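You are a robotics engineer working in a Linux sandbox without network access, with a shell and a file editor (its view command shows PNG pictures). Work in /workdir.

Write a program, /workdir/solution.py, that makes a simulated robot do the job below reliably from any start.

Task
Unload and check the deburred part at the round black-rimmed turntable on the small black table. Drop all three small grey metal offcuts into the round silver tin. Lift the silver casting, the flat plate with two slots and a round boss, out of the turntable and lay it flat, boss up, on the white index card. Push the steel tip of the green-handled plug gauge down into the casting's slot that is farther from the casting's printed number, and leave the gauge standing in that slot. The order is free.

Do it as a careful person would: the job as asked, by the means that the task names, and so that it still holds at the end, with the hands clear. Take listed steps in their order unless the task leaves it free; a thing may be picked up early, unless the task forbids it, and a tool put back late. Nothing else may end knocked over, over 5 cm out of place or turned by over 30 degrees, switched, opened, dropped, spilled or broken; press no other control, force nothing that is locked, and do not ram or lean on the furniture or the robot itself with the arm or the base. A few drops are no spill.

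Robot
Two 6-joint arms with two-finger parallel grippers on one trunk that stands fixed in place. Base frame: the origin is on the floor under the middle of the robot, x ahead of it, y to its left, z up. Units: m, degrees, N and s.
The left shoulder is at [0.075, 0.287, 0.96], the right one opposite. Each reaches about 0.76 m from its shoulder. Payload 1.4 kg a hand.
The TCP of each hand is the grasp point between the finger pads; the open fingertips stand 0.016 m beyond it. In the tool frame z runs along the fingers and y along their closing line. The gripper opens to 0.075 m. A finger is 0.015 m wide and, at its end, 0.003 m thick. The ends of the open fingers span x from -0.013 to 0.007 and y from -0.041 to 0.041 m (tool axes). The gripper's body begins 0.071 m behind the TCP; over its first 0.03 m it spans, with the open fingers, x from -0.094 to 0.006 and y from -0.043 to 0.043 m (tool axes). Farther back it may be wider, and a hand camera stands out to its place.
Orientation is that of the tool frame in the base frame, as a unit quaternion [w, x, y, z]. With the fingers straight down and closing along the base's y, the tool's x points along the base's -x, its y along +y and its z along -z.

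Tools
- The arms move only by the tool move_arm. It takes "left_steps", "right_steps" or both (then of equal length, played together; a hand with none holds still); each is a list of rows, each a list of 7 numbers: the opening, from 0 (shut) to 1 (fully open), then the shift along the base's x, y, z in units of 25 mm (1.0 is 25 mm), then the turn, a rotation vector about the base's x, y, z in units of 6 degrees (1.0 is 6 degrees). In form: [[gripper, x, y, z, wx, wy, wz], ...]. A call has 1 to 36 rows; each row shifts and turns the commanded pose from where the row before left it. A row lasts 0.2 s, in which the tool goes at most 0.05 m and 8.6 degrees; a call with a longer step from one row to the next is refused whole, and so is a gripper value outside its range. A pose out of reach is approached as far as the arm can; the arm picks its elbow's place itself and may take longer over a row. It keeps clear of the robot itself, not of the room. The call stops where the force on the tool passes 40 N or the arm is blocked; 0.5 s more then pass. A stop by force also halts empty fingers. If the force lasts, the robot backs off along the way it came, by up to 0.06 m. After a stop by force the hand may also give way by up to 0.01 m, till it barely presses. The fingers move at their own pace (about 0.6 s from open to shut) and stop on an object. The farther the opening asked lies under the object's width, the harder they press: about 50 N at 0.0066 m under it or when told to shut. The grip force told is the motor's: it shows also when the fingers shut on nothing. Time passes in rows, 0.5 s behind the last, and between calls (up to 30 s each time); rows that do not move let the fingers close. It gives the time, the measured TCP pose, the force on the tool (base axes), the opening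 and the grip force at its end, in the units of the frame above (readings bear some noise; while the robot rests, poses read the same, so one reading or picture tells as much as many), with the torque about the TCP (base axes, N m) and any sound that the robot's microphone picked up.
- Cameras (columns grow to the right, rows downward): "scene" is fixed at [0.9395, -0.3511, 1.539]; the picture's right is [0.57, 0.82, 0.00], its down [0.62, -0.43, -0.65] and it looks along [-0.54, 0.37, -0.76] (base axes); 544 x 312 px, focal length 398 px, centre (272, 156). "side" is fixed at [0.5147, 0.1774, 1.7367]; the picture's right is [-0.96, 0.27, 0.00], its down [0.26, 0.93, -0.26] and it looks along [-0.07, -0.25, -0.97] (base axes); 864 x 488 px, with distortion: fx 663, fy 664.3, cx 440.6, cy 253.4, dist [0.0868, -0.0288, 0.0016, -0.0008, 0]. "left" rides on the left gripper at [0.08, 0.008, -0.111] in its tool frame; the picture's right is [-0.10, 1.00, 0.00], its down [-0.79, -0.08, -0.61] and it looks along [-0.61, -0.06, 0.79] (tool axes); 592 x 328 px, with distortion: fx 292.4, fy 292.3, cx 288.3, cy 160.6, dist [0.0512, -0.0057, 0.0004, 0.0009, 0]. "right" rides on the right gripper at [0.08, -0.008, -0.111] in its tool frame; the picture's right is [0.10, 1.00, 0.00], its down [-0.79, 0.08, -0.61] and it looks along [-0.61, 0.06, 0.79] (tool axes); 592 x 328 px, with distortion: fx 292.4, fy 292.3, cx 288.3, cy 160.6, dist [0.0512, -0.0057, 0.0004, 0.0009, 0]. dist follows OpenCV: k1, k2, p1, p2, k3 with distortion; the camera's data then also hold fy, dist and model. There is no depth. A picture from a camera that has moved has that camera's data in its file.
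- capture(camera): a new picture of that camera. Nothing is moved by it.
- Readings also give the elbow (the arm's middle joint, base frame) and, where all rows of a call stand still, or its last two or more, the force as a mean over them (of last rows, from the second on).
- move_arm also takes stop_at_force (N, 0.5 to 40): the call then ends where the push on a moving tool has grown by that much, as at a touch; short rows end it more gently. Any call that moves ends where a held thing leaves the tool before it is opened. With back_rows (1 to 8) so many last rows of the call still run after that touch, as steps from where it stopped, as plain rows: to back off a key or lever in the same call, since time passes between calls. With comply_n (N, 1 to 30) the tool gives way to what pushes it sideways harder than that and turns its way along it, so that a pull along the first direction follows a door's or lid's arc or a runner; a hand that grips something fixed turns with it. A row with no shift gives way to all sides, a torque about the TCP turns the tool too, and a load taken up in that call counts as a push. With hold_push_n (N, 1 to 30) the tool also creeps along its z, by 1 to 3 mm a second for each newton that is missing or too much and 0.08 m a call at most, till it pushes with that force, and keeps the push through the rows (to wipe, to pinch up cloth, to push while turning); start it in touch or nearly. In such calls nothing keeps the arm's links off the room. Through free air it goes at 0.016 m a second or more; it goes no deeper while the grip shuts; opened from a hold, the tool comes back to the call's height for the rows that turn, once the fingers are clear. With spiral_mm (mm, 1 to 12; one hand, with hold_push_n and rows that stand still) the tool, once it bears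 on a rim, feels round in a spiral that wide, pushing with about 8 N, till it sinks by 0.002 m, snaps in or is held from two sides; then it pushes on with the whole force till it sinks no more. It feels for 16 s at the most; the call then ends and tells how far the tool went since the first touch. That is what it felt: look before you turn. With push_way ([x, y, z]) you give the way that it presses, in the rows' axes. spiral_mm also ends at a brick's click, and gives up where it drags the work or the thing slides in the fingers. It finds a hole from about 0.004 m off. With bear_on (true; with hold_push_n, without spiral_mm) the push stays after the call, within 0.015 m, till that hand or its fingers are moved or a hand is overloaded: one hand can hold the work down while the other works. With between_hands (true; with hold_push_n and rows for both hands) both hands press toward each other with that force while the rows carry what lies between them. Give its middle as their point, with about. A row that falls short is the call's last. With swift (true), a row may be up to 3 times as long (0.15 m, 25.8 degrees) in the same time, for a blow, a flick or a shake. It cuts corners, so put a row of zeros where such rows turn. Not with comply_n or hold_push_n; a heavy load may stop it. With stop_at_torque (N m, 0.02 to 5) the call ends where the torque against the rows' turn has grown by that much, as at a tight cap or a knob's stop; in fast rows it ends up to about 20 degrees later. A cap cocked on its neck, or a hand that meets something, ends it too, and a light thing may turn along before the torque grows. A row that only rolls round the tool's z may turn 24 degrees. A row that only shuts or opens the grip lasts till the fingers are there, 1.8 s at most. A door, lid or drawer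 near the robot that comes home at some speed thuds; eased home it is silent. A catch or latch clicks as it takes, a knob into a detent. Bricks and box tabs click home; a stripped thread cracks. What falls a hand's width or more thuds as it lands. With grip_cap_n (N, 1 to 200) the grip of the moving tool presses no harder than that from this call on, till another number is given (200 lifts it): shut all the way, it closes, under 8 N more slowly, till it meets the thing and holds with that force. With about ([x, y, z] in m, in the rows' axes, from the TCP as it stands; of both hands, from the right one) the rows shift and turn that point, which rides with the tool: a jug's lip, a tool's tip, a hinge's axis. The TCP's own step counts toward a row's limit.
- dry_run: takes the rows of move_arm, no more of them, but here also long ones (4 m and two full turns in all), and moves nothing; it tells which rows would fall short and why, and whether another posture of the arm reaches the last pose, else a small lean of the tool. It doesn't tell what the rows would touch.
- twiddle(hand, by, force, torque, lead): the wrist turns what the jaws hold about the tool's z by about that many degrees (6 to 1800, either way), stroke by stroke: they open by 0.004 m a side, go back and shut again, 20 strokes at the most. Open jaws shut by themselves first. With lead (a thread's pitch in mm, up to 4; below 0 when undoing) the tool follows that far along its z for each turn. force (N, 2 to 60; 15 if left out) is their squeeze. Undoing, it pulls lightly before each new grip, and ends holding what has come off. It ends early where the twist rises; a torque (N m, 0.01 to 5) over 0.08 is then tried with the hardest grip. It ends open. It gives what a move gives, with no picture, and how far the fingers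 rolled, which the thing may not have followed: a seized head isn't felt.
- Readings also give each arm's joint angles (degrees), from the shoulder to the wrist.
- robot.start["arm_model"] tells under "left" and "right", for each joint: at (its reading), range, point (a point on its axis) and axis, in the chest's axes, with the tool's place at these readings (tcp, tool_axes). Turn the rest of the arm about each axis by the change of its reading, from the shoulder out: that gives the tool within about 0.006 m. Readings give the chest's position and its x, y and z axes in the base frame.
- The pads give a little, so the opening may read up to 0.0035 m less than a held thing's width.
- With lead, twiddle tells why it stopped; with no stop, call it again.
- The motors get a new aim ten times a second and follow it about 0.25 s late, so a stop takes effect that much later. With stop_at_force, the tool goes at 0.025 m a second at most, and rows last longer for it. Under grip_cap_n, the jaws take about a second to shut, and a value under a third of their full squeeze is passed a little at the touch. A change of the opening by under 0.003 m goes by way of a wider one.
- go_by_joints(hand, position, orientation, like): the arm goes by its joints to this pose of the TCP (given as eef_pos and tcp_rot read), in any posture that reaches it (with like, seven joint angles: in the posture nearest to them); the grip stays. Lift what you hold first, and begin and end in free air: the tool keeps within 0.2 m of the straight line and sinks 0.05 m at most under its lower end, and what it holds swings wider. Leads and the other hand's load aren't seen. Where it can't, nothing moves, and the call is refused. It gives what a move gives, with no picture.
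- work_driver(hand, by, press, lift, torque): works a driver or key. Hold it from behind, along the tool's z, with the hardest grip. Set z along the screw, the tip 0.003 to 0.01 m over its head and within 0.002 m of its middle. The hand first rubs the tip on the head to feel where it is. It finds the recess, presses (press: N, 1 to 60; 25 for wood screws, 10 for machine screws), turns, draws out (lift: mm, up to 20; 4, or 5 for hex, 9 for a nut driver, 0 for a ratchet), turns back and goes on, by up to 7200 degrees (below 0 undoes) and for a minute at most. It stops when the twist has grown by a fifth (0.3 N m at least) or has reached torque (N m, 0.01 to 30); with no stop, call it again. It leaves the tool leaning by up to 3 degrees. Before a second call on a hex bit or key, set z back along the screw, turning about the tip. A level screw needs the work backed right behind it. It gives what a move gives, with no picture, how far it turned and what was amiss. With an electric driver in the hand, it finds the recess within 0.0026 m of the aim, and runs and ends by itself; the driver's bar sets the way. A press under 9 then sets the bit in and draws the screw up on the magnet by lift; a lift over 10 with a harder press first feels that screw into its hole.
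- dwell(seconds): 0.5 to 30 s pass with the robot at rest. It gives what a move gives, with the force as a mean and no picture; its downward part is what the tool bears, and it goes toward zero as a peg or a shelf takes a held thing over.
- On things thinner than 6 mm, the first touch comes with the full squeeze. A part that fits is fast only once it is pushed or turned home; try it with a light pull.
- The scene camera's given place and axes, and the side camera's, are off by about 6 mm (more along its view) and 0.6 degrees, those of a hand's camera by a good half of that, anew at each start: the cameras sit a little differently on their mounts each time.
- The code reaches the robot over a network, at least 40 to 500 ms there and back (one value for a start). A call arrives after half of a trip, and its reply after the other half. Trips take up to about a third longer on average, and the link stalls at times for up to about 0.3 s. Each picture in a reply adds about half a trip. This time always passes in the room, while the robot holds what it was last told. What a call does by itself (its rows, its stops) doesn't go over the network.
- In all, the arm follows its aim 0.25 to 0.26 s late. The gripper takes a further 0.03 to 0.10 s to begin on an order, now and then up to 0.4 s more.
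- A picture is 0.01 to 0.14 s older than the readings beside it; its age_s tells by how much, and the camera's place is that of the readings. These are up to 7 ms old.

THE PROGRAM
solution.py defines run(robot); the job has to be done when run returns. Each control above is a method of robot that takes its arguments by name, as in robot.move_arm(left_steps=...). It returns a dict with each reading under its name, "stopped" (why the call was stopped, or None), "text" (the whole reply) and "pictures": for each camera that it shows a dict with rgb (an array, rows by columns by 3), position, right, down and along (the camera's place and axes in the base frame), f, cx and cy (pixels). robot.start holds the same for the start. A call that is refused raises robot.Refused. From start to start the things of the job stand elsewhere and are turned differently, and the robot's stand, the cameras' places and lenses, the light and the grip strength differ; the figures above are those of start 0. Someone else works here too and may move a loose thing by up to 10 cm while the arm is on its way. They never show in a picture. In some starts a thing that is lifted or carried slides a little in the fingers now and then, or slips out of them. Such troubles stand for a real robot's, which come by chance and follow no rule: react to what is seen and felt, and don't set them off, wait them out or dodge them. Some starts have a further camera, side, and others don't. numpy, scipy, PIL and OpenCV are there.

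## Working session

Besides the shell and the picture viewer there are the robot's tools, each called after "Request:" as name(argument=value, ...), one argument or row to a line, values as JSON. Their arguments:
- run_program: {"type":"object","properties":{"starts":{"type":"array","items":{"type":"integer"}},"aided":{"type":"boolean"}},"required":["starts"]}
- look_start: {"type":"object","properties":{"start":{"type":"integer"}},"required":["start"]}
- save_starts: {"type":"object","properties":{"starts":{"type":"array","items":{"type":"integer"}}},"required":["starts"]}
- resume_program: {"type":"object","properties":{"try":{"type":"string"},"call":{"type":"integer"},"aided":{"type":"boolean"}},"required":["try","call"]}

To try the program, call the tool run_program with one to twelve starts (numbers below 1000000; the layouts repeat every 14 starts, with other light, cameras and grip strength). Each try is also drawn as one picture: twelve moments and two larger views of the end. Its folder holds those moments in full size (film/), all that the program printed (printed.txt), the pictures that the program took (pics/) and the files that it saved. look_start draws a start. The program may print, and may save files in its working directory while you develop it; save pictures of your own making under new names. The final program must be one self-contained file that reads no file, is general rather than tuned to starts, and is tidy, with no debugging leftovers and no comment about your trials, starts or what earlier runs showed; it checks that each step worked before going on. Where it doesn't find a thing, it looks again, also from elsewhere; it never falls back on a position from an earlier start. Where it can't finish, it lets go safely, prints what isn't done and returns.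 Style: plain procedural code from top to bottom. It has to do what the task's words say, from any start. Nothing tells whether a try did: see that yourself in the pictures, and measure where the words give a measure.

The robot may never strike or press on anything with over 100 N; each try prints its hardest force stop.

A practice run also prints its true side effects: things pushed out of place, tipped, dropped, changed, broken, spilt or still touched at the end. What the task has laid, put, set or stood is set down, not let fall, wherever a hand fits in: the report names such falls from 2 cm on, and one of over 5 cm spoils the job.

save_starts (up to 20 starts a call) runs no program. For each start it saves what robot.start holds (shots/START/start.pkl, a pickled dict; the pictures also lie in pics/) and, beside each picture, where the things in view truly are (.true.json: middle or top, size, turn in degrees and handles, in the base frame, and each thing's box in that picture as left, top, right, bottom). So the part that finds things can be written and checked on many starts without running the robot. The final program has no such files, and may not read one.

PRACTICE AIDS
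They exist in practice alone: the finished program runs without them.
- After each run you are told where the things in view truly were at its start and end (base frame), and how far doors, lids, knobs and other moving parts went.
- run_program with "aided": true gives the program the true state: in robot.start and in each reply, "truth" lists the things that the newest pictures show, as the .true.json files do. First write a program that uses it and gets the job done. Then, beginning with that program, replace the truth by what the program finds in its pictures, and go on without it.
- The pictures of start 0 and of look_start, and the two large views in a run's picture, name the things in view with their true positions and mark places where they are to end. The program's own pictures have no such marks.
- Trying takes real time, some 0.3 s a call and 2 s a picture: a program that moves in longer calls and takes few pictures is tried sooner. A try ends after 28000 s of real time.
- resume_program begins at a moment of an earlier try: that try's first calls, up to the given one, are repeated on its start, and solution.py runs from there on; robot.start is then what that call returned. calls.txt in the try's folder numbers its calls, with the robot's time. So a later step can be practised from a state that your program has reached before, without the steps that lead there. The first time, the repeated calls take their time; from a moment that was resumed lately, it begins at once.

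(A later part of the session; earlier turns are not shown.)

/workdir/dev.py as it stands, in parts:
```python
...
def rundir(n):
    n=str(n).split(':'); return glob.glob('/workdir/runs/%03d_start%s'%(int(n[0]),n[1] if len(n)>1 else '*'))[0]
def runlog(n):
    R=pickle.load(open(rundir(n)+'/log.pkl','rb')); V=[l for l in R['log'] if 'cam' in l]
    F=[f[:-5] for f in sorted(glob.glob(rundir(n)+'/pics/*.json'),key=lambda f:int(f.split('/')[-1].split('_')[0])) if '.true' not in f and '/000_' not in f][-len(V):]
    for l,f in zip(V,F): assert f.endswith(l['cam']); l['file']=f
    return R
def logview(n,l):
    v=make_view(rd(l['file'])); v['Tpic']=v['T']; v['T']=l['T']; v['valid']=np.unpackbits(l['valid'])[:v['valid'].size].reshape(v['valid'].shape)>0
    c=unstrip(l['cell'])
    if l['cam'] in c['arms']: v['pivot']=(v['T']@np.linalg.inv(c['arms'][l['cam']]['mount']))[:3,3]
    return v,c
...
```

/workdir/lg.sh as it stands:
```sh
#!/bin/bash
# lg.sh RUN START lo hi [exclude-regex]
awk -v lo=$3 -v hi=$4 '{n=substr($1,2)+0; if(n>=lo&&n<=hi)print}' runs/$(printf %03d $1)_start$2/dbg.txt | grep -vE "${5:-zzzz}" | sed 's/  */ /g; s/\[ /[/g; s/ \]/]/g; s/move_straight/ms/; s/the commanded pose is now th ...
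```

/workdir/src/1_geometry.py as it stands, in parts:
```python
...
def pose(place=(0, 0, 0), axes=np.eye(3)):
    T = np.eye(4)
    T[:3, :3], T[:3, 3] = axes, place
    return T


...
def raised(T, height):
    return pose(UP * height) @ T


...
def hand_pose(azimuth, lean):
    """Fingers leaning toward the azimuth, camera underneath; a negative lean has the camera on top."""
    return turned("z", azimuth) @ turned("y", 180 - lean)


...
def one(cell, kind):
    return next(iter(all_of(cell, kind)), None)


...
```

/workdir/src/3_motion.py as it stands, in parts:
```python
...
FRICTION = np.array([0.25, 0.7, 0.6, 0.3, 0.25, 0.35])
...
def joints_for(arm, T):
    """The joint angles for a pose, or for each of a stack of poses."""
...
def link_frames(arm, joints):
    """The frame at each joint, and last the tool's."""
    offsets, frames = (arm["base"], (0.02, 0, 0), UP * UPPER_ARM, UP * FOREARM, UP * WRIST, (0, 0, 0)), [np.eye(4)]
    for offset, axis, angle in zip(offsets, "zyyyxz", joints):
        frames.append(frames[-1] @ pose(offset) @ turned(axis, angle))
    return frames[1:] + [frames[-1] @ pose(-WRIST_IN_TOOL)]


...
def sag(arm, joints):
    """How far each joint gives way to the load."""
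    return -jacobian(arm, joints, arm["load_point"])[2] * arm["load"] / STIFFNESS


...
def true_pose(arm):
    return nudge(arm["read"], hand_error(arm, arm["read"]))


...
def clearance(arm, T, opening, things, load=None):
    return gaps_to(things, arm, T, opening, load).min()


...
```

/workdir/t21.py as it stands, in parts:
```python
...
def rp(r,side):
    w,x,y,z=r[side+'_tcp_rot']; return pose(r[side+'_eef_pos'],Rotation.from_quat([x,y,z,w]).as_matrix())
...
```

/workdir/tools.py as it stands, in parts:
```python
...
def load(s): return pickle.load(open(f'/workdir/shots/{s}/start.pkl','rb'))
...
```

```bash
cd /workdir && W=190 ./lg.sh 19 21 136 235 'view|confirm|measure_load' | head -70
```

```text
[138] ms right True n 4 to [552. -170. 775.] miss [-1.1 0.2 -0.6] [0.1 0.6 -0.1] F [-6.5 -1.7 -0.9] w 14.6
[142] ms right True n 1 to [552. -170. 764.] miss [-1.2 -0.1 0.8] [0.1 -0. -0.1] F [-3.9 -0.5 -2.3] w 14.6
[143] ms right True n 1 to [552. -170. 757.] miss [0.3 0.2 0.8] [-0. 0.1 -0.1] F [-4.5 -0.5 0.7] w 14.6
[143] lower -> True
[145] ms right True n 1 to [550. -166. 799.] miss [2.1 1.3 2.4] [-0. -0.5 -0.2] F [-5.6 -2.2 -1.2] w 35.8
[148] leave -> None
[148] plan_gauge_grasp 0.2s [2.276, ['right', '[57. -0. 53.] az -180 lean 55 side -0']]
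[148] >> insert_gauge
[149] travel right True n 1 to [270. -420. 980.] miss [1.6 1.3 2.6] [0.3 -0.5 -0.3] F [0.9 0.9 -2.1] w 35.8
[149] plan_watch 2.3s ['[640. 125. 863.] az -61 lean 48 side 0']
[150] travel left True n 1 to [640. 125. 863.] miss [8. 2.6 10.8] [0.2 -1.8 0.3] F [-3.1 0.3 1.6] w 74.7
[151] travel right True n 1 to [520. -137. 798.] miss [-1.3 -0.2 -1.8] [-0.2 0.8 -0.1] F [-5. -4.2 2.5] w 35.8
[156] ms right True n 1 to [525. -142. 778.] miss [0.9 0.6 1.5] [0. -0.3 0.2] F [-0.2 1. 1.8] w 35.8
[164] ms right False n 7 to [529. -148. 758.] miss [4.6 1.4 8.7] [-0.8 -0.5 -1.3] F [-8.5 0.5 18.8] w 35.5
[165] ms right True n 1 to [525. -137. 807.] miss [-14.8 0.5 -43.7] [3.7 6.7 0.9] F [3.1 1.6 -2.] w 35.9
[165] approach -> False
[165] take gauge False w 35.9 err[2.6 -1.5 -0.] yaw 138/-136.0 tilt 90.0/90 F [3.1 1.6 -2.]
[165] plan_gauge_grasp 0.3s [3.102, ['right', '[49. -0. 63.] az -180 lean 45 side -0']]
[165] >> insert_gauge
[172] travel right True n 7 to [270. -420. 980.] miss [-6.2 3.8 -4.8] [-3.8 -8.3 0.8] F [-2.5 1.4 -1.6] w 35.9
[172] plan_watch 4.2s ['[640. 125. 863.] az -61 lean 48 side 0']
[173] travel left True n 1 to [640. 125. 863.] miss [-4.5 -1.8 -6.8] [0.4 1.2 -0.2] F [5.1 0.5 -1.] w 74.7
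[177] travel right True n 4 to [517. -135. 797.] miss [1.2 1.6 1.6] [1.3 -1.3 1.4] F [-0.7 -1. 2.1] w 35.9
[182] ms right True n 2 to [521. -140. 777.] miss [0.6 2. -1.5] [0.1 -0.6 0.2] F [0.4 -0.9 1.3] w 35.9
[190] ms right False n 7 to [527. -145. 757.] miss [5.1 1.1 8.3] [-1. -1. -1.3] F [-7.3 -0.7 18.1] w 35.3
[191] ms right True n 1 to [520. -131. 805.] miss [-20.1 4.2 -45.1] [5.6 9.5 1.1] F [1.9 1.5 -2.5] w 35.6
[191] approach -> False
[191] take gauge False w 35.6 err[1.2 0.1 -0.1] yaw 137/-136.0 tilt 90.0/90 F [1.9 1.5 -2.5]
[191] plan_gauge_grasp 0.6s [3.128, ['right', '[66. -0. 36.] az -180 lean 70 side -0']]
[191] >> insert_gauge
[198] travel right False n 7 to [270. -420. 980.] miss [-19.8 9.2 -28.9] [-5.1 -8.8 2.2] F [-4.4 2.4 -3.2] w 35.6
[199] ms right True n 1 to [246. -409. 1001.] miss [-11.9 8.7 23.8] [-3.1 -7.2 0.5] F [-3.2 -0.5 -5.] w 35.6
[202] travel right True n 3 to [270. -420. 980.] miss [1.5 -1.3 14.9] [-2.9 -6.2 0.2] F [-0.4 1.3 0.8] w 35.6
[202] plan_watch 2.1s ['[571. 96. 881.] az -76 lean 40 side 0']
[203] travel left True n 1 to [571. 96. 881.] miss [-1.1 1.5 -7.] [0.2 0.7 0.4] F [7. -1.1 0.5] w 74.7
[205] travel right True n 2 to [525. -143. 798.] miss [0.5 1.1 1.4] [-0.2 -0.1 0.4] F [-2.9 -0.3 1.5] w 35.6
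[210] ms right True n 2 to [530. -147. 778.] miss [-0.1 -0.3 -3.3] [-0.2 0.1 0.4] F [-0.1 -0.1 0.] w 35.6
[218] ms right False n 7 to [532. -149. 758.] miss [5.7 0.6 5.9] [0.3 -1.4 -0.2] F [-3.2 -1.2 14.8] w 35.5
[219] ms right True n 1 to [532. -144. 804.] miss [-14.4 7.4 -25.] [3.2 4.5 1.2] F [4. 2.2 -2.] w 35.5
[219] approach -> False
[219] take gauge False w 35.5 err[3.7 0.1 -0.1] yaw 136/-135.0 tilt 90.0/90 F [4. 2.2 -2.]
[219] plan_gauge_grasp 0.2s [6.894, ['right', '[68. -0. 30.] az -180 lean 75 side -0']]
[219] >> insert_gauge
[226] travel right True n 7 to [270. -420. 980.] miss [-2.6 1.5 11.5] [-6.2 -11.1 0.3] F [-5. 3.2 -3.8] w 35.5
[226] plan_watch 2.1s ['[575. 93. 881.] az -76 lean 40 side 0']
[227] travel left True n 1 to [575. 93. 881.] miss [-0.9 -0.5 2.7] [0.1 -0.1 -0.1] F [-1.6 1.5 -0.3] w 74.7
[228] travel right True n 1 to [529. -146. 798.] miss [0.1 0.6 1.9] [1.6 1.4 -0.] F [-5. -2. 1.2] w 35.5
[231] MOVED
[231] . table [690. 140. 740.] sure 0.00 unseen
[231] . casting [612. -55. 767.] sure 0.85 err[3.3 0.9 2.1] yaw -108/-108.0 tilt 0.1/0
[231] . tin [535. 56. 765.] sure 0.77 err[2.2 -0.3 0.2] yaw -9/-135.0 tilt 0.2/0
[231] . card [611. -60. 740.] sure 0.99 err[4.2 -1.2 -0.7] yaw 95/-88.0 tilt 0.1/0
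[231] . gauge [554. -172. 747.] sure 0.60 err[3.7 0.1 -0.1] yaw 136/-135.0 tilt 90.0/90
[231] approach -> False
[231] take gauge False w 35.5 err[3.7 0.1 -0.1] yaw 136/-135.0 tilt 90.0/90 F [-5. -2. 1.2]
[231] plan_gauge_grasp 0.2s [3.923, ['right', '[53. -0. 58.] az -180 lean 50 side -0']]
[231] >> insert_gauge
[232] travel right True n 1 to [270. -420. 980.] miss [2.4 -1. 9.6] [-1. -1.2 0.2] F [-0.3 0. -2.4] w 35.5
[232] plan_watch 2.2s ['[641. 128. 865.] az -61 lean 48 side 0']
[233] travel left True n 1 to [641. 128. 865.] miss [1.1 -2.1 -2.4] [-0.1 -0.3 -0.2] F [-13.1 0.9 -0.6] w 74.7
[234] travel right True n 1 to [519. -137. 797.] miss [-1.3 0.1 -4.6] [-0.7 -0.1 -0.3] F [-2.5 -2.7 1.9] w 35.5
```

```bash
cd /workdir && W=170 ./lg.sh 19 21 229 262 'view|measure_load| \. ' | head -30; cat ov.py; grep -n "view" runs/019_start21/dbg.txt | awk -F'[][]' '$2>=150 && $2<=240' | cut -c1-150
```

```text
[231] confirm casting 0.70/569 err[3.3 0.9 2.1] yaw -108/-108.0 tilt 0.1/0
[231] confirm card 0.26/25 err[4.2 -1.2 -0.7] yaw 95/-88.0 tilt 0.1/0
[231] MOVED
[231] approach -> False
[231] take gauge False w 35.5 err[3.7 0.1 -0.1] yaw 136/-135.0 tilt 90.0/90 F [-5. -2. 1.2]
[231] plan_gauge_grasp 0.2s [3.923, ['right', '[53. -0. 58.] az -180 lean 50 side -0']]
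[231] >> insert_gauge
[232] travel right True n 1 to [270. -420. 980.] miss [2.4 -1. 9.6] [-1. -1.2 0.2] F [-0.3 0. -2.4] w 35.5
[232] plan_watch 2.2s ['[641. 128. 865.] az -61 lean 48 side 0']
[233] travel left True n 1 to [641. 128. 865.] miss [1.1 -2.1 -2.4] [-0.1 -0.3 -0.2] F [-13.1 0.9 -0.6] w 74.7
[234] travel right True n 1 to [519. -137. 797.] miss [-1.3 0.1 -4.6] [-0.7 -0.1 -0.3] F [-2.5 -2.7 1.9] w 35.5
[237] confirm card 0.30/37 err[4.2 -1.2 -0.7] yaw 95/-88.0 tilt 0.1/0
[237] confirm gauge 0.76/97 err[2.4 1.2 -0.1] yaw 137/-135.0 tilt 90.0/90
[238] ms right True n 1 to [523. -141. 777.] miss [1.1 -2.2 1.5] [-0.4 -0.3 -0.4] F [-1.3 0.7 2.6] w 35.5
[239] confirm gauge 0.78/104 err[2.4 -0.7 -0.1] yaw 137/-135.0 tilt 90.0/90
[240] ms right True n 1 to [528. -148. 757.] miss [-1.1 0.5 0.2] [-0.3 0.2 0.2] F [-4.1 -1.3 2.9] w 35.6
[240] approach -> True
[241] take gauge True w 15.0 err[1.4 0.3 -0.1] yaw 137/-135.0 tilt 90.0/90 F [-2. 0.4 2.1]
[242] ms right True n 1 to [528. -147. 788.] miss [-2.6 0.7 -6.6] [-0.3 0.7 0.6] F [4.5 2.6 -3.3] w 15.0
[245] plan_insertion 0.1s [0.003, ['[590. -30. 822.] az 26 lean 52 side 0']]
[246] travel right True n 1 to [590. -30. 857.] miss [0.7 -0.5 0.] [-0.2 0.6 -0.5] F [-2.3 -0.8 1.1] w 15.0
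[250] confirm casting 0.70/362 err[2.4 0.3 1.9] yaw -108/-108.0 tilt 0.3/0
[250] tip True [-2.3 -0.6 36.3] tilt 3.0 casting err[2.4 0.3 1.9] yaw -108/-108.0 tilt 0.3/0
[250] bring_gauge -> True
[254] ms right True n 4 to [591. -28. 845.] miss [-0.1 1.8 -0.3] [-0.5 0. 0.1] F [-1.6 -1.3 0.7] w 14.9
[258] confirm casting 0.74/410 err[1.9 0.3 1.4] yaw -108/-108.0 tilt 0.5/0
[258] tip True [-1. 0.8 23.] tilt 0.6 casting err[1.9 0.3 1.4] yaw -108/-108.0 tilt 0.5/0
[259] ms right True n 1 to [591. -29. 839.] miss [-0.1 -0. -0.7] [0.2 0.2 0.] F [2.1 2.1 1.1] w 14.9
from dev import *
n=sys.argv[1]; calls=[int(x) for x in sys.argv[2].split(',')]; k=float(sys.argv[3]) if len(sys.argv)>3 else 1
L={l['call']:l for l in runlog(n)['log'] if 'cam' in l}; ims=[]
for c in calls:
    v,cell=logview(n,L[c]); box=None
    if L[c]['cam'] in('scene','side'): box=apply(one(cell,'table')['T'],prism(TABLE_TOP,0,100)/1000)
    if len(sys.argv)>4: t=one(cell,sys.argv[4]); box=middle(t)+np.array(list(product((-1,1),repeat=3)))*(float(sys.argv[5]) if len(sys.argv)>5 else .05)
    ims.append(overlay(v,cell['things'],k,box))
save('v/a.png',sheet(ims,min(len(ims),max(1,1400//max(i.shape[1] for i in ims)))))
168:[153]      view right e [-0.5  1.5  0.7] [ 0.7 -0.6 -0.5] d [-1.5 -0.3  0.2] [-0.1 -0.1 -0. ]  tab 0.71/89 cas 0.93/381 car 0.54/19 gau 0.67/91
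171:[157]      view right e [-0.9  2.9  0.9] [ 0.6 -0.7 -0.3] d [-0.5  1.5  0.1] [-0.1 -0.1  0.2]  tab 0.68/96 cas 0.66/322 car 0.71/19 gau 0.70/92
183:[178]      view right e [-2.1  1.7 -0.6] [ 0.8 -1.  -0.5] d [-1.2 -0.5 -1.5] [ 0.1 -0.3 -0.1]  tab 0.71/153 cas 0.76/387 car 0.31/21 gau 0.60/91
187:[183]      view right e [-2.3  1.4 -0.9] [ 0.8 -1.  -0.5] d [-0.3 -1.  -0.7] [ 0.  -0.  -0.1]  tab 0.73/98 cas 0.67/368 car 0.12/21 gau 0.70/104
201:[206]      view right e [0.1 3.6 5.9] [ 1.  -0.9 -0.5] d [0.1 0.3 4.8] [ 0.6 -0.1 -0.1]  tab 0.67/91 cas 0.34/329 tin 0.37/10 car 0.08/11 gau 0.51
206:[211]      view right e [-0.1  3.8  4.1] [ 0.6 -0.5 -0.5] d [-0.1  0.  -1.1] [-0.3  0.3 -0.1]  tab 0.67/96 cas 0.71/299 car 0.18/14 gau 0.69/98
218:[229]      view right e [1.3 2.7 5.9] [ 0.8 -0.5 -1.3] d [ 0.8 -1.3 -0.4] [ 0.1  0.1 -0.7]  tab 0.79/91 cas 0.19/318 tin 0.07/13 car 0.06/13 gau 0
235:[235]      view right e [-1.4  1.8  0.8] [ 0.9 -0.8 -0.6] d [0.4 0.1 0.9] [ 0.   0.2 -0.1]  tab 0.71/90 cas 0.58/384 car 0.25/20 gau 0.57/97
239:[239]      view right e [-1.5  2.9  1.2] [ 0.8 -0.6 -0.5] d [0.1 0.8 0.9] [ 0.   0.1 -0.1]  tab 0.67/96 cas 0.48/365 car 0.29/20 gau 0.51/104
```

```bash
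cd /workdir && python3 ov.py 19:21 157,183,239 1.5 gauge 0.08
```

```text
(no output)
```

View /workdir/v/a.png

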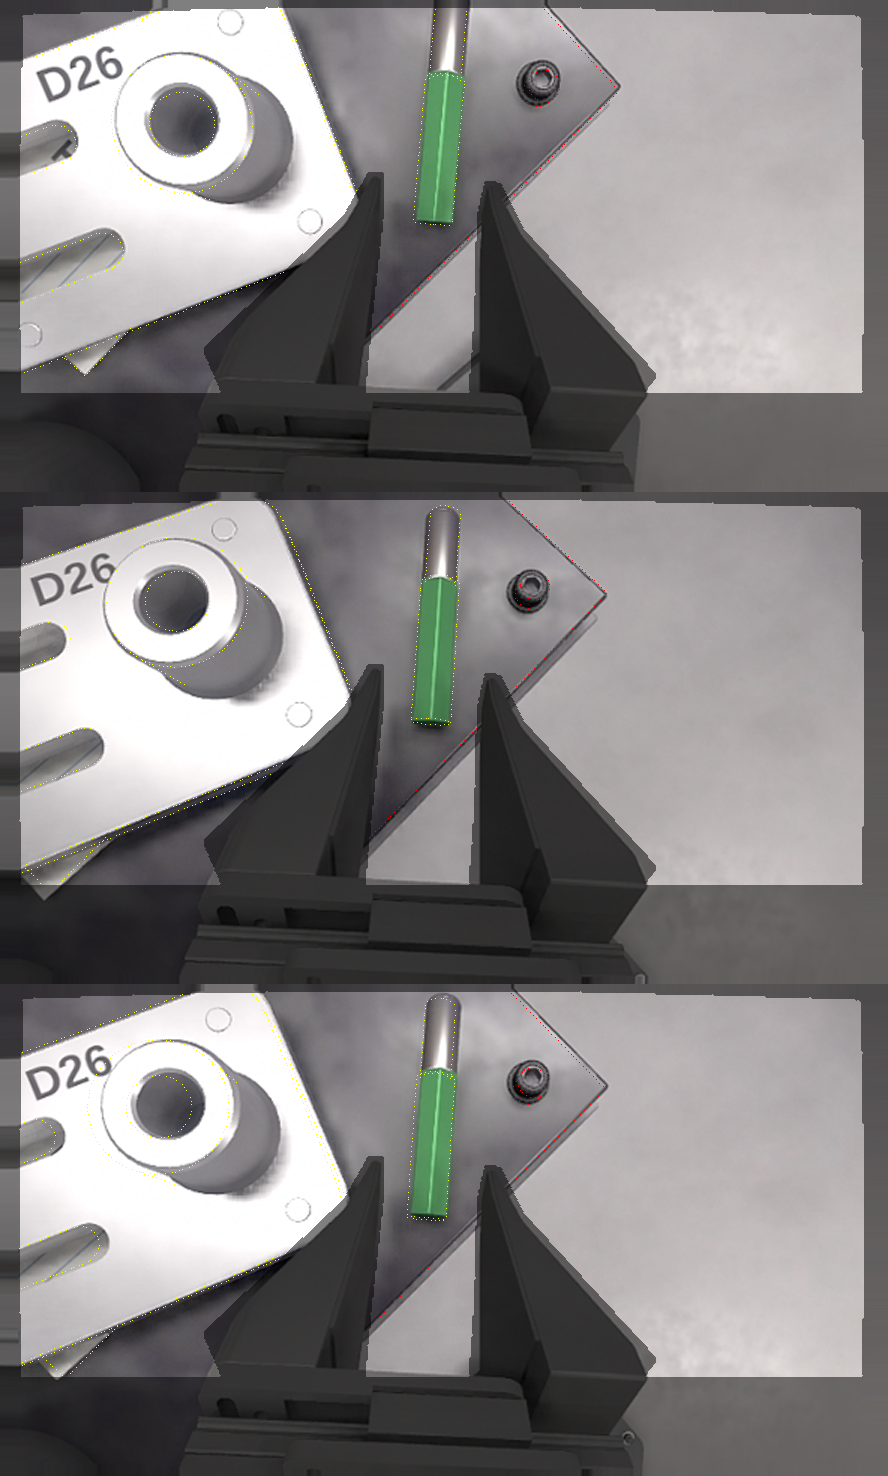

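```bash
cd /workdir && cat dev.py | head -60; sed -n '/^def hand_model/,/^$/p;/^FINGER/,/^$/p' src/1_geometry.py; cat > t32.py <<'EOF'
from t21 import *
R=runlog('19:21'); L={l['call']:l for l in R['log'] if 'cam' in l}; M={c:r for c,k,r in R['moves']}
for c,ends in ((157,(158,164)),(183,(184,190)),(211,(212,218)),(239,(240,))):
    v,cell=logview('19:21',L[c]); A=cell['arms']['right']; cast=one(cell,'casting')
    for e in ends:
        A['read']=rp(M[e],'right'); T=true_pose(A)
        print(e,(T[:3,3]*1e3).round(),'gap to casting',[round(clearance(A,raised(T,-d),.036,[cast])*1e3,1) for d in (0,.004,.008)],'table',round(clearance(A,T,.036,[one(cell,'table')])*1e3,1),'F',M[e]['right_wrist_force'])
EOF
python3 t32.py
```

```text
import glob,time,sys,pickle,json
exec(''.join(open(f).read() for f in sorted(glob.glob('/workdir/src/[0-9]_*.py'))))
from tools import load,truth,sheet,save,up,gam,rd
np.set_printoptions(precision=2,suppress=True,linewidth=200,legacy='1.25')
def overlay(view,things,k=2,box=None,g=.7,occ=()):
    im=up(gam(view['rgb'],g),k).copy(); im[up(view['valid'].astype(np.uint8),k)==0]//=2
    for t in things:
        e=edge_points(view,t,[*things,*occ],3)
        for p in e['pixels']: cv2.circle(im,tuple(int(x) for x in ((p+.5)*k-.5).round()),0,(255,0,0) if t.get('kind')=='table' else (255,255,0),-1)
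    if box is not None:
        P=(project(view,box)*k).astype(int); a=np.maximum(P.min(0),0); b=P.max(0); im=im[a[1]:b[1],a[0]:b[0]]
    return im
NAMES={'finished casting':'casting','index card':'card','offcut tin':'tin','sprue offcut':'offcut','plug gauge':'gauge'}
def true_list(tr): return [(NAMES[t['name']],np.array(t['centre']),t['yaw']) for t in tr if t['name'] in NAMES]
import copy
def unstrip(c):
    c=copy.deepcopy(c)
    for t in c['things']: t['model']=MODELS[t['kind']]
    for a in c['arms'].values(): a['held']=None if a['held'] is None else c['things'][a['held']]
    return c
def rundir(n):
    n=str(n).split(':'); return glob.glob('/workdir/runs/%03d_start%s'%(int(n[0]),n[1] if len(n)>1 else '*'))[0]
def runlog(n):
    R=pickle.load(open(rundir(n)+'/log.pkl','rb')); V=[l for l in R['log'] if 'cam' in l]
    F=[f[:-5] for f in sorted(glob.glob(rundir(n)+'/pics/*.json'),key=lambda f:int(f.split('/')[-1].split('_')[0])) if '.true' not in f and '/000_' not in f][-len(V):]
    for l,f in zip(V,F): assert f.endswith(l['cam']); l['file']=f
    return R
def logview(n,l):
    v=make_view(rd(l['file'])); v['Tpic']=v['T']; v['T']=l['T']; v['valid']=np.unpackbits(l['valid'])[:v['valid'].size].reshape(v['valid'].shape)>0
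    c=unstrip(l['cell'])
    if l['cam'] in c['arms']: v['pivot']=(v['T']@np.linalg.inv(c['arms'][l['cam']]['mount']))[:3,3]
    return v,c
def mm(s): return '%s %s'%((np.array(s[:3])*1e3).round(1), np.degrees(s[3:]).round(2))
def fake_cell(s,offcuts=False):
    tr=true_list(truth(s)); c=[t for t in tr if t[0]=='casting'][0][1]; d=load(s)
    table=new_thing('table',pose((c[0]+.0015,c[1]+.0005,.74))); things=[table]
    for k,p,y in tr:
        T=flat_pose(p[0],p[1],.74,y)
        if k=='casting': T=raised(T,.056)@turned('y',3.3)
        if k=='offcut':
            T=raised(T,.004)
            if not offcuts: continue
        if k=='gauge': T=flat_pose(p[0],p[1],.747,y+90)@turned('y',-90)@pose(-UP*.0425)
        things.append(new_thing(k,T))
    cell={"robot": None, "arms": {}, "things": things, "cameras": {}, "surveys": 0, "blank surveys": 0, "offcuts left": 3, "drop spots": [], "number side": 1, "failed grasps": np.zeros((0,4,4))}
    for side, y in (("left", 0.3), ("right", -0.3)):
        cell["arms"][side] = dict(side=side, base=np.array([0.06, y, .96]), opening=FULL_OPENING, held=None, grip=None, load=0, load_point=np.zeros(3), way=np.zeros(6), friction=FRICTION, samples=[], errors=ERROR_USUAL, seen_at=np.zeros((0, 4, 4)), local_errors=np.zeros((0, 6)))
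    take_readings(cell,d)
    for side,a in cell['arms'].items():
        a['mount']=np.linalg.inv(a['read'])@make_view(d['pictures'][side])['T']; a['read']=pose((.27,c[1]+.06 if side=='left' else -.42,.98))@hand_pose(0,0); a['command']=a['read']
    cell['room']=unstrip(pickle.load(open('/workdir/room.pkl','rb')))['room'] if False else room(table)
    return cell
def pose_txt(T): return '%s az %.0f lean %.0f side %.0f'%((T[:3,3]*1e3).round(),heading(T[:3,1])-90,np.degrees(np.arcsin(-T[2,0])),np.degrees(np.arcsin(T[2,1])))
def hand_model(opening_mm):
    """Two pieces of each finger, the body, the wrist and the camera on its stalk, in the tool frame."""
    end = [(7, 0, 15), (7, 3, 15), (-7, 0, 16), (-7, 3, 16)]
    waist = [(7, 0, -10), (7, 7, -10), (-34, 1, -10), (-34, 7, -10)]
    root = [(7, 0, -60), (7, 27, -58), (-72, 2, -42), (-91, 2, -54), (-91, 20, -60), (-91, 2, -60)]
    half = opening_mm / 2
    hulls = [(np.array(part) + [0, half, 0]) * [1, side, 1] for part in (end + waist, waist + root) for side in (1, -1)]
    hulls += [prism(rectangle(-44, 0, 100, 2 * max(half + 28, 48)), -100, -62),
              prism(circle(-46, 0, 36, 8), -205, -100),
              prism(rectangle(28, 0, 90, 24), -120, -104),
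              apply(pose((85, 0, -117)) @ turned("y", -38), prism(rectangle(0, 0, 26, 42), -15, 13))]
    hand = model([], hulls)
    hand["points"] = np.r_[surface_points(hand["solids"][:2], 0.005), surface_points(hand["solids"][2:], 0.014)]
    return hand

158 [ 532. -145.  771.] gap to casting [1.4, 1.1, 0.8] table 14.3 F [-5.1, -1.4, 6.6]
164 [ 534. -146.  767.] gap to casting [0.4, 0.4, -0.6] table 9.4 F [-8.5, 0.5, 18.8]
184 [ 529. -142.  771.] gap to casting [1.4, 1.1, 0.8] table 8.1 F [-4.5, -1.2, 5.8]
190 [ 532. -144.  765.] gap to casting [0.2, -0.3, -0.9] table 1.9 F [-7.3, -0.7, 18.1]
212 [ 531. -149.  767.] gap to casting [2.8, 2.8, 2.7] table 9.4 F [-3.4, 0.8, 5.9]
218 [ 537. -149.  764.] gap to casting [-1.5, -2.2, -2.7] table 6.2 F [-3.2, -1.2, 14.8]
240 [ 527. -147.  758.] gap to casting [8.1, 8.1, 8.1] table 0.8 F [-4.1, -1.3, 2.9]
```

```bash
cd /workdir && cat > t33.py <<'EOF'
from t21 import *
X=pickle.load(open('/tmp/X.pkl','rb')); out={0:[],1:[]}
for run in sorted({x['run'] for x in X if x['run'][:2] in('15','17','19')}):
    R=pickle.load(open(rundir(run)+'/log.pkl','rb')); xs=[x for x in X if x['run']==run]
    for l in R['log']:
        if 'cam' in l and l['cam'] in arm:
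            side=l['cam']; p=[x for x in xs if x['side']==side and x['c']<=l['call']]
            if p and p[-1]['good'] and not p[-1]['r']['stopped']:
                A=l['cell']['arms'][side]; b=joints_for(A,p[-1]['Ts'][-1])-joints_for(A,A['command'])
                out[A['load']>0].append(np.r_[b,A['friction']/FRICTION])
for k,v in out.items():
    v=np.array(v); print(k,len(v)); print(np.percentile(v,(1,10,50,90,99),axis=0))
EOF
python3 t33.py
```

```text
0 1240
[[-0.46 -3.94 -1.39 -4.84 -1.18 -0.5   0.3   0.3   0.3   0.3   0.3   0.3 ]
 [-0.2  -0.53 -0.73 -1.34 -0.4  -0.21  0.42  0.58  0.3   0.3   0.52  0.42]
 [-0.03 -0.03 -0.03 -0.17 -0.01  0.    0.74  0.97  0.57  1.01  1.18  0.81]
 [ 0.11  0.43  0.89  0.39  0.27  0.31  1.11  1.33  1.11  1.92  1.86  1.27]
 [ 0.69  0.85  6.12  0.95  0.96  2.14  1.67  1.84  1.91  2.    2.    1.75]]
1 62
[[-0.35 -1.66 -1.12 -2.97 -0.55 -0.4   0.32  0.46  0.3   0.3   0.3   0.3 ]
 [-0.16 -0.61 -0.42 -2.29 -0.44 -0.23  0.5   0.9   0.3   0.3   0.38  0.35]
 [-0.05 -0.22 -0.01 -0.3  -0.07  0.01  0.71  1.1   0.53  0.99  1.07  0.74]
 [ 0.08  0.23  1.    0.24  0.23  0.33  0.98  1.35  0.96  1.98  1.52  1.41]
 [ 0.38  0.7   3.84  0.7   0.76  0.82  1.12  1.43  1.54  2.    2.    1.7 ]]
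```

```bash
cd /workdir && sed -n '/^PLATE/,/^SURFACES/p' src/1_geometry.py | cut -c1-130; cat ex/long.py; cat t28.py; python3 - <<'EOF'
from dev import *
d=load(0); print([(j['range']) for j in d['arm_model']['left']['joints']] if 'joints' in d['arm_model']['left'] else d['arm_model']['left'])
arm=dict(base=np.array([.06,.3,.96]),load=6.3,load_point=np.array([0,0,.02]))
T=pose((.06+.52*np.cos(-.45),.3+.52*np.sin(-.45),.97))@hand_pose(-30,25); q=joints_for(arm,T); C=link_frames(arm,q-sag(arm,q))[-1]; print(joints_for(arm,C),joints_for(arm,raised(C,.03)))
EOF
```

```text
PLATE = 0.015
BOSS = np.array([0.0483, 0.0004, 0.030])
SLOT = np.array([-0.026, 0.020, PLATE])
HANDLE_MIDDLE = 0.057
OFFCUT_OUTLINE = np.array([(-11.3, -7), (11.3, -7), (7.4, 7), (-7.4, 7)])
MODELS = dict(table=table_model(), casting=casting_model(), tin=tin_model(), gauge=gauge_model(),
              card=model([marking(rectangle(0, 0, 127, 76), 2, BRIGHT_INSIDE)], []),
              air=model([], [prism(TABLE_TOP, 0, 45)]),
              offcut=model([walls(OFFCUT_OUTLINE, -4, 4)], [prism(OFFCUT_OUTLINE, -4, 4)]))
SURFACES = {kind: surface_points(MODELS[kind]["solids"], 0.007) for kind in ("casting", "tin", "gauge", "offcut")}
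_pog=plan_offcut_grasp; _product=product
def plan_offcut_grasp(cell,offcut):
    global product
    if cell['offcuts left']==2 and not len(cell['failed grasps']):
        product=lambda *a: _product(*a[:4],a[4][3:]) if len(a)==5 else _product(*a)
        r=_pog(cell,offcut); product=_product
        if r: P('FORCED LONG'); return r
    return _pog(cell,offcut)
from dev import *
rng=np.random.default_rng(int(sys.argv[1]))
for s in range(int(sys.argv[1]),14,2):
    cell=fake_cell(s,True); O=all_of(cell,'offcut'); out=[]
    for k in range(8):
        o=O[k%3]; T0=o['T']
        while k>=3:
            a=rng.uniform(0,6.28); o['T']=flat_pose(*(T0[:2,3]+rng.uniform(.03,.1)*np.array([np.cos(a),np.sin(a)])),.744,rng.uniform(0,360)); p=apply(o['T'],SURFACES['offcut'])
            if inside_table(one(cell,'table'),p).min()>.003 and depth_outside(p[p[:,2]>.746],others(cell,o)).min()>.004: break
        t=time.time(); r=plan_offcut_grasp(cell,o)
        if r: rel=(heading(r[1][:3,1])-heading(o['T'][:3,1])+45)%180-45; out.append('%s%d/%.0f/l%.0f/s%.0f'%(r[0]['side'][0],r[2]*1e3,rel,np.degrees(np.arcsin(-r[1][2,0])),np.degrees(np.arcsin(r[1][2,1]))))
        else: out.append('NONE%s y%.0f'%(((middle(o)-one(cell,'table')['T'][:3,3])[:2]*1e3).round(),heading(o['T'][:3,0])))
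        o['T']=T0
    print(s,*out,flush=True)
{'at': [41.29, 11.18, 0.0, 88.83, 79.48, 89.56, 41.31], 'range': [[-148.0, 173.0], [-88.0, 118.0], [0.0, 0.0], [2.0, 175.0], [-88.0, 88.0], [2.0, 178.0], [-118.0, 118.0]], 'point': [[0.06, 0.3, -0.0409], [0.075, 0.2868, 0.0], [0.075, 0.2868, 0.0], [0.1135, 0.253, 0.259], [0.3026, 0.0869, 0.2755], [0.3328, 0.0605, 0.2019], [0.3032, 0.0861, 0.1662]], 'axis': [[0.0, 0.0, -1.0], [0.6598, 0.7514, 0.0], [0.0, 0.0, 0.0], [0.6598, 0.7514, 0.0], [0.6598, 0.7514, 0.0], [0.7514, -0.6598, 0.0089], [-0.0017, 0.0116, 0.9999]], 'slides': [False, False, False, False, False, False, False], 'tcp': [0.2594, 0.0846, 0.0351], 'tool_axes': [[-1.0, -0.0003, -0.0017], [-0.0003, 0.9999, -0.0116], [0.0017, -0.0116, -0.9999]]}
[-25.52  45.68  24.58  78.58   1.99   4.06] [-25.52  54.89   0.    93.95   1.99   4.06]
```

```bash
cd /workdir && W=165 ./lg.sh 19 17 1 135 'view|confirm|measure_load|ms |move_straight|travel.*True|plan_watch' | head -90
```

```text
[10] survey
[10] . table [614. 144. 740.] sure 0.00 unseen
[10] . casting [612. 142. 819.] sure 0.82 err[-1. -1. -0.3] yaw -135/-135.0 tilt 3.7/3
[10] . tin [457. 60. 765.] sure 0.82 err[0.6 -0. -0.] yaw 1/-135.0 tilt 0.1/0
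[10] . card [533. -55. 740.] sure 0.99 err[-0.6 0.7 -0.7] yaw 95/-85.0 tilt 0.1/0
[10] . gauge [481. -172. 747.] sure 0.61 err[-0.7 0.5 -0.] yaw -98/-85.0 tilt 90.0/90
[10] . offcut [459. -97. 744.] sure 0.70 err[0.2 0.1 -0.] yaw 124/121.0 tilt 0.0/0
[10] . offcut [516. 18. 744.] sure 0.69 err[0.1 -0.5 -0.] yaw 133/132.0 tilt 0.0/0
[10] . offcut [526. 212. 744.] sure 0.60 err[-0.3 -0.7 -0.] yaw 120/116.0 tilt 0.0/0
[10] >> clear_offcuts
[10] plan_offcut_grasp 7.6s ['left', '[520. 219. 757.] az -48 lean 48 side 0', 0.034]
[18] approach -> True
[19] take offcut True w 11.8 err[-1.3 1.1 -0.] yaw 122/133.0 tilt 0.0/1 F [-2.7 1.1 2.]
[20] plan_drop 3.5s ['[456. 62. 775.] az -31 lean 24 side 0', 0.05, '[0. 0. 0.]']
[25] left 2
[25] plan_offcut_grasp 4.6s ['right', '[514. 13. 761.] az 55 lean 24 side 6', 0.03]
[25] FORCED LONG
[38] approach -> True
[41] take offcut False w 29.8 err[-9.8 -70.9 -0.] yaw 136/122.0 tilt 0.0/0 F [3.1 2.3 -1.4]
[41] plan_offcut_grasp 0.7s ['right', '[459. -97. 758.] az -236 lean 0 side 0', 0.034]
[46] MOVED
[46] . table [614. 144. 740.] sure 0.00 unseen
[46] . casting [612. 142. 819.] sure 0.82 err[-1. -1. -0.3] yaw -135/-135.0 tilt 3.7/3
[46] . tin [458. 60. 765.] sure 0.82 err[0.7 -0. -0.2] yaw 1/-135.0 tilt 0.1/0
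[46] . card [534. -61. 740.] sure 0.99 err[-0.8 1.3 -0.7] yaw 92/-87.0 tilt 0.1/0
[46] . gauge [481. -172. 747.] sure 0.61 err[-0.7 0.5 -0.] yaw -98/-85.0 tilt 90.0/90
[46] . offcut [459. -97. 744.] sure 0.70 err[0.2 0.1 -0.] yaw 124/121.0 tilt 0.0/0
[46] . offcut [516. 17. 744.] UNSURE 0.69 err[-9.8 -70.9 -0.] yaw 136/122.0 tilt 0.0/0
[46] approach -> False
[46] take offcut False w 33.9 err[0.2 0.1 -0.] yaw 124/121.0 tilt 0.0/0 F [4.3 2.8 -1.]
[46] plan_offcut_grasp 0.3s ['right', '[459. -97. 758.] az -56 lean 0 side 0', 0.034]
[53] approach -> True
[54] take offcut True w 12.0 err[0.9 1.3 -0.] yaw 126/123.0 tilt 0.0/0 F [1. 0.7 3.6]
[55] plan_drop 8.9s ['[464. 67. 769.] az 42 lean 40 side 0', 0.05, '[0. 0. 0.]']
[60] left 1
[60] >> survey
[77] survey
[77] . table [614. 144. 740.] sure 0.00 unseen
[77] . casting [612. 142. 819.] sure 0.82 err[-0.9 -0.9 -0.1] yaw -135/-135.0 tilt 3.9/3
[77] . tin [457. 61. 765.] sure 0.82 err[0.6 0.5 -0.5] yaw 1/-135.0 tilt 0.1/0
[77] . card [534. -61. 740.] sure 0.99 err[-0.4 1. -0.6] yaw 92/-87.0 tilt 0.2/0
[77] . gauge [481. -172. 747.] sure 0.61 err[-0.8 1. -0.] yaw -124/-85.0 tilt 90.0/90
[77] . offcut [527. 87. 744.] sure 0.59 err[0.7 -1. -0.2] yaw 123/122.0 tilt 0.0/0
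[77] plan_offcut_grasp 11.3s None
[77] >> survey
[91] survey
[91] . table [614. 144. 740.] sure 0.00 unseen
[91] . casting [612. 142. 819.] sure 0.82 err[-0.7 -1. -0.] yaw -135/-135.0 tilt 3.8/3
[91] . tin [457. 61. 765.] sure 0.82 err[0.7 0.7 -0.4] yaw 0/-135.0 tilt 0.1/0
[91] . card [534. -61. 741.] sure 0.99 err[-0.7 1.1 -0.5] yaw 93/-87.0 tilt 0.3/0
[91] . gauge [481. -172. 747.] sure 0.61 err[-0.6 0.7 -0.3] yaw -166/-85.0 tilt 90.0/90
[91] . offcut [527. 88. 744.] sure 0.64 err[1.1 0. -0.] yaw 125/122.0 tilt 0.0/0
[91] plan_offcut_grasp 14.2s None
[91] >> survey
[101] survey
[101] . table [614. 144. 740.] sure 0.00 unseen
[101] . casting [612. 142. 819.] sure 0.82 err[-1. -0.9 0.2] yaw -135/-135.0 tilt 4.1/3
[101] . tin [457. 61. 765.] sure 0.82 err[0.6 0.5 -0.3] yaw 1/-135.0 tilt 0.1/0
[101] . card [534. -61. 741.] sure 0.99 err[-0.6 1.1 -0.4] yaw 93/-87.0 tilt 0.4/0
[101] . gauge [481. -172. 747.] sure 0.61 err[-1. 0.9 -0.3] yaw -167/-85.0 tilt 90.0/90
[101] . offcut [526. 87. 744.] sure 0.50 err[0.3 -0.6 -0.1] yaw 127/122.0 tilt 0.0/0
[101] plan_offcut_grasp 15.7s None
[101] >> survey
[115] survey
[115] . table [614. 144. 740.] sure 0.00 unseen
[115] . casting [612. 142. 819.] sure 0.82 err[-0.9 -1. 0.2] yaw -135/-135.0 tilt 4.1/3
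[115] . tin [457. 60. 765.] sure 0.82 err[0.5 0.4 -0.3] yaw 2/-135.0 tilt 0.2/0
[115] . card [535. -61. 740.] sure 0.99 err[-0.2 1.2 -0.5] yaw 93/-87.0 tilt 0.4/0
[115] . gauge [481. -172. 747.] sure 0.61 err[-0.8 0.5 -0.1] yaw -157/-85.0 tilt 90.0/90
[115] . offcut [526. 87. 744.] sure 0.67 err[0.4 -0.9 -0.1] yaw 123/122.0 tilt 0.0/0
[115] plan_offcut_grasp 14.3s None
[115] >> survey
[129] survey
[129] . table [614. 144. 740.] sure 0.00 unseen
[129] . casting [612. 142. 819.] sure 0.82 err[-1. -0.7 0.1] yaw -135/-135.0 tilt 4.0/3
[129] . tin [457. 61. 765.] sure 0.82 err[0.4 0.5 -0.2] yaw 4/-135.0 tilt 0.2/0
[129] . card [534. -61. 740.] sure 0.99 err[-0.4 1. -0.6] yaw 93/-87.0 tilt 0.5/0
[129] . gauge [482. -172. 747.] sure 0.61 err[-0.2 0.5 -0.2] yaw -163/-85.0 tilt 90.0/90
[129] . offcut [526. 88. 744.] sure 0.48 err[0.5 -0.5 -0.] yaw 130/122.0 tilt 0.0/0
[129] >> place_casting
[129] plan_casting_grasp 0.5s ['left', '[577. 108. 828.] az -45 lean 45 side 4']
[129] plan_casting_place 0.1s [0.041, ['[518. -106. 777.] az -20 lean 45 side -0']]
```

```bash
cd /workdir && sed -n '/^def table_model/,/^def casting_model/p;/^def tin_model/,/^def gauge_model/p;/^TABLE_TOP/p' src/1_geometry.py; grep -n "view" runs/019_start17/dbg.txt | awk -F'[][]' '$2>=60 && $2<=175' | cut -c1-30 | tr '\n' ' ' | sed 's/  */ /g'
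```

```text
def table_model():
    """The table with what is fixed to it; the origin is on its top, on the turntable's axis."""
    blocks = [(TABLE_TOP, -25, 0),
              (rectangle(35.7, -169.3, 155, 58.2, -78.4), 0, 8.6),    # belt guard
              (circle(0, 0, 96.8), 0, 48.5),                          # turntable
              (circle(61.5, -298.5, 48), 32.2, 38.4),                 # motor flange
              (circle(-155.5, -348.8, 6.1, 16), 0, 8),                # bolts
              (circle(-181.4, 68.2, 6.1, 16), 0, 8),
              (circle(-11.6, -295.9, 8.4, 16), 0, 14.5),              # cable gland
              (rectangle(109.2, -59.1, 20.8, 40.4, 4.2), 0, 56.5)]    # sensor
    cap = (circle(61.5, -298.5, 32.2), 38.4, 62.5)
    motor_base = prism(circle(61.5, -298.5, 44, 12), 0, 32)
    cable = np.r_[prism(circle(-11.6, -295.9, 5, 6), 14, 45), prism(circle(30, -298, 5, 6), 45, 62)]
    far_bolt = prism(circle(124, 38, 12, 8), 0, 8)
    return model([walls(*block) for block in blocks] + [walls(*cap, foot=False)],
                 [prism(*block) for block in blocks + [cap]] + [motor_base, cable, far_bolt])


def casting_model():
def tin_model():
    rings = [at_height(circle(0, 0, radius, 16), z) for radius, z in ((42, 0), (40, 0), (45.4, 49.5), (43.4, 49.5))]
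    outside = walls(circle(0, 0, 42.1), 0, 49.5, circle(0, 0, 45.2), foot=False)
    return model([outside, marking(circle(0, 0, 43.2), 49.5)],
                 [np.vstack([ring[[k - 2, k - 1, k]] for ring in rings]) for k in range(16)])


def gauge_model():
TABLE_TOP = np.array([(-205.7, 92.3), (-176.9, -374.8), (119.1, -355.9), (152, 115.1)])
96:[63] view right e [-6.9 99:[65] view right e [-4.1 102:[67] view right e [-4.7 105:[69] view right e [-6.2 109:[73] view left e [-4.9 112:[75] view left e [-6.6 129:[80] view right e [-5.8 132:[82] view right e [-7.3 135:[84] view right e [-4.5 139:[87] view left e [-3.4 142:[89] view left e [-4.5 159:[94] view right e [-4.9 162:[96] view right e [-4. 166:[99] view left e [-3.9 183:[104] view right e [-7. 186:[106] view right e [-4. 189:[108] view right e [-6. 193:[111] view left e [-3.4 196:[113] view left e [-5.8 213:[118] view right e [-3. 216:[120] view right e [-7. 219:[122] view right e [-2. 223:[125] view left e [-5.7 226:[127] view left e [-8.5 245:[134] view left e [-4. 248:[138] view left e [-4. 255:[147] view left e [-6.9 260:[151] view left e [-6.5 261:[152] view right e [-4. 265:[156] view left e [-7. 266:[157] view right e [-4 273:[167] view left e [-6. 274:[168] view right e [-4 278:[171] view left e [-5.9 279:[172] view right e [-4. 
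```

```bash
cd /workdir && python3 ov.py 19:17 73,75,134,111 1.2
```

```text
(no output)
```

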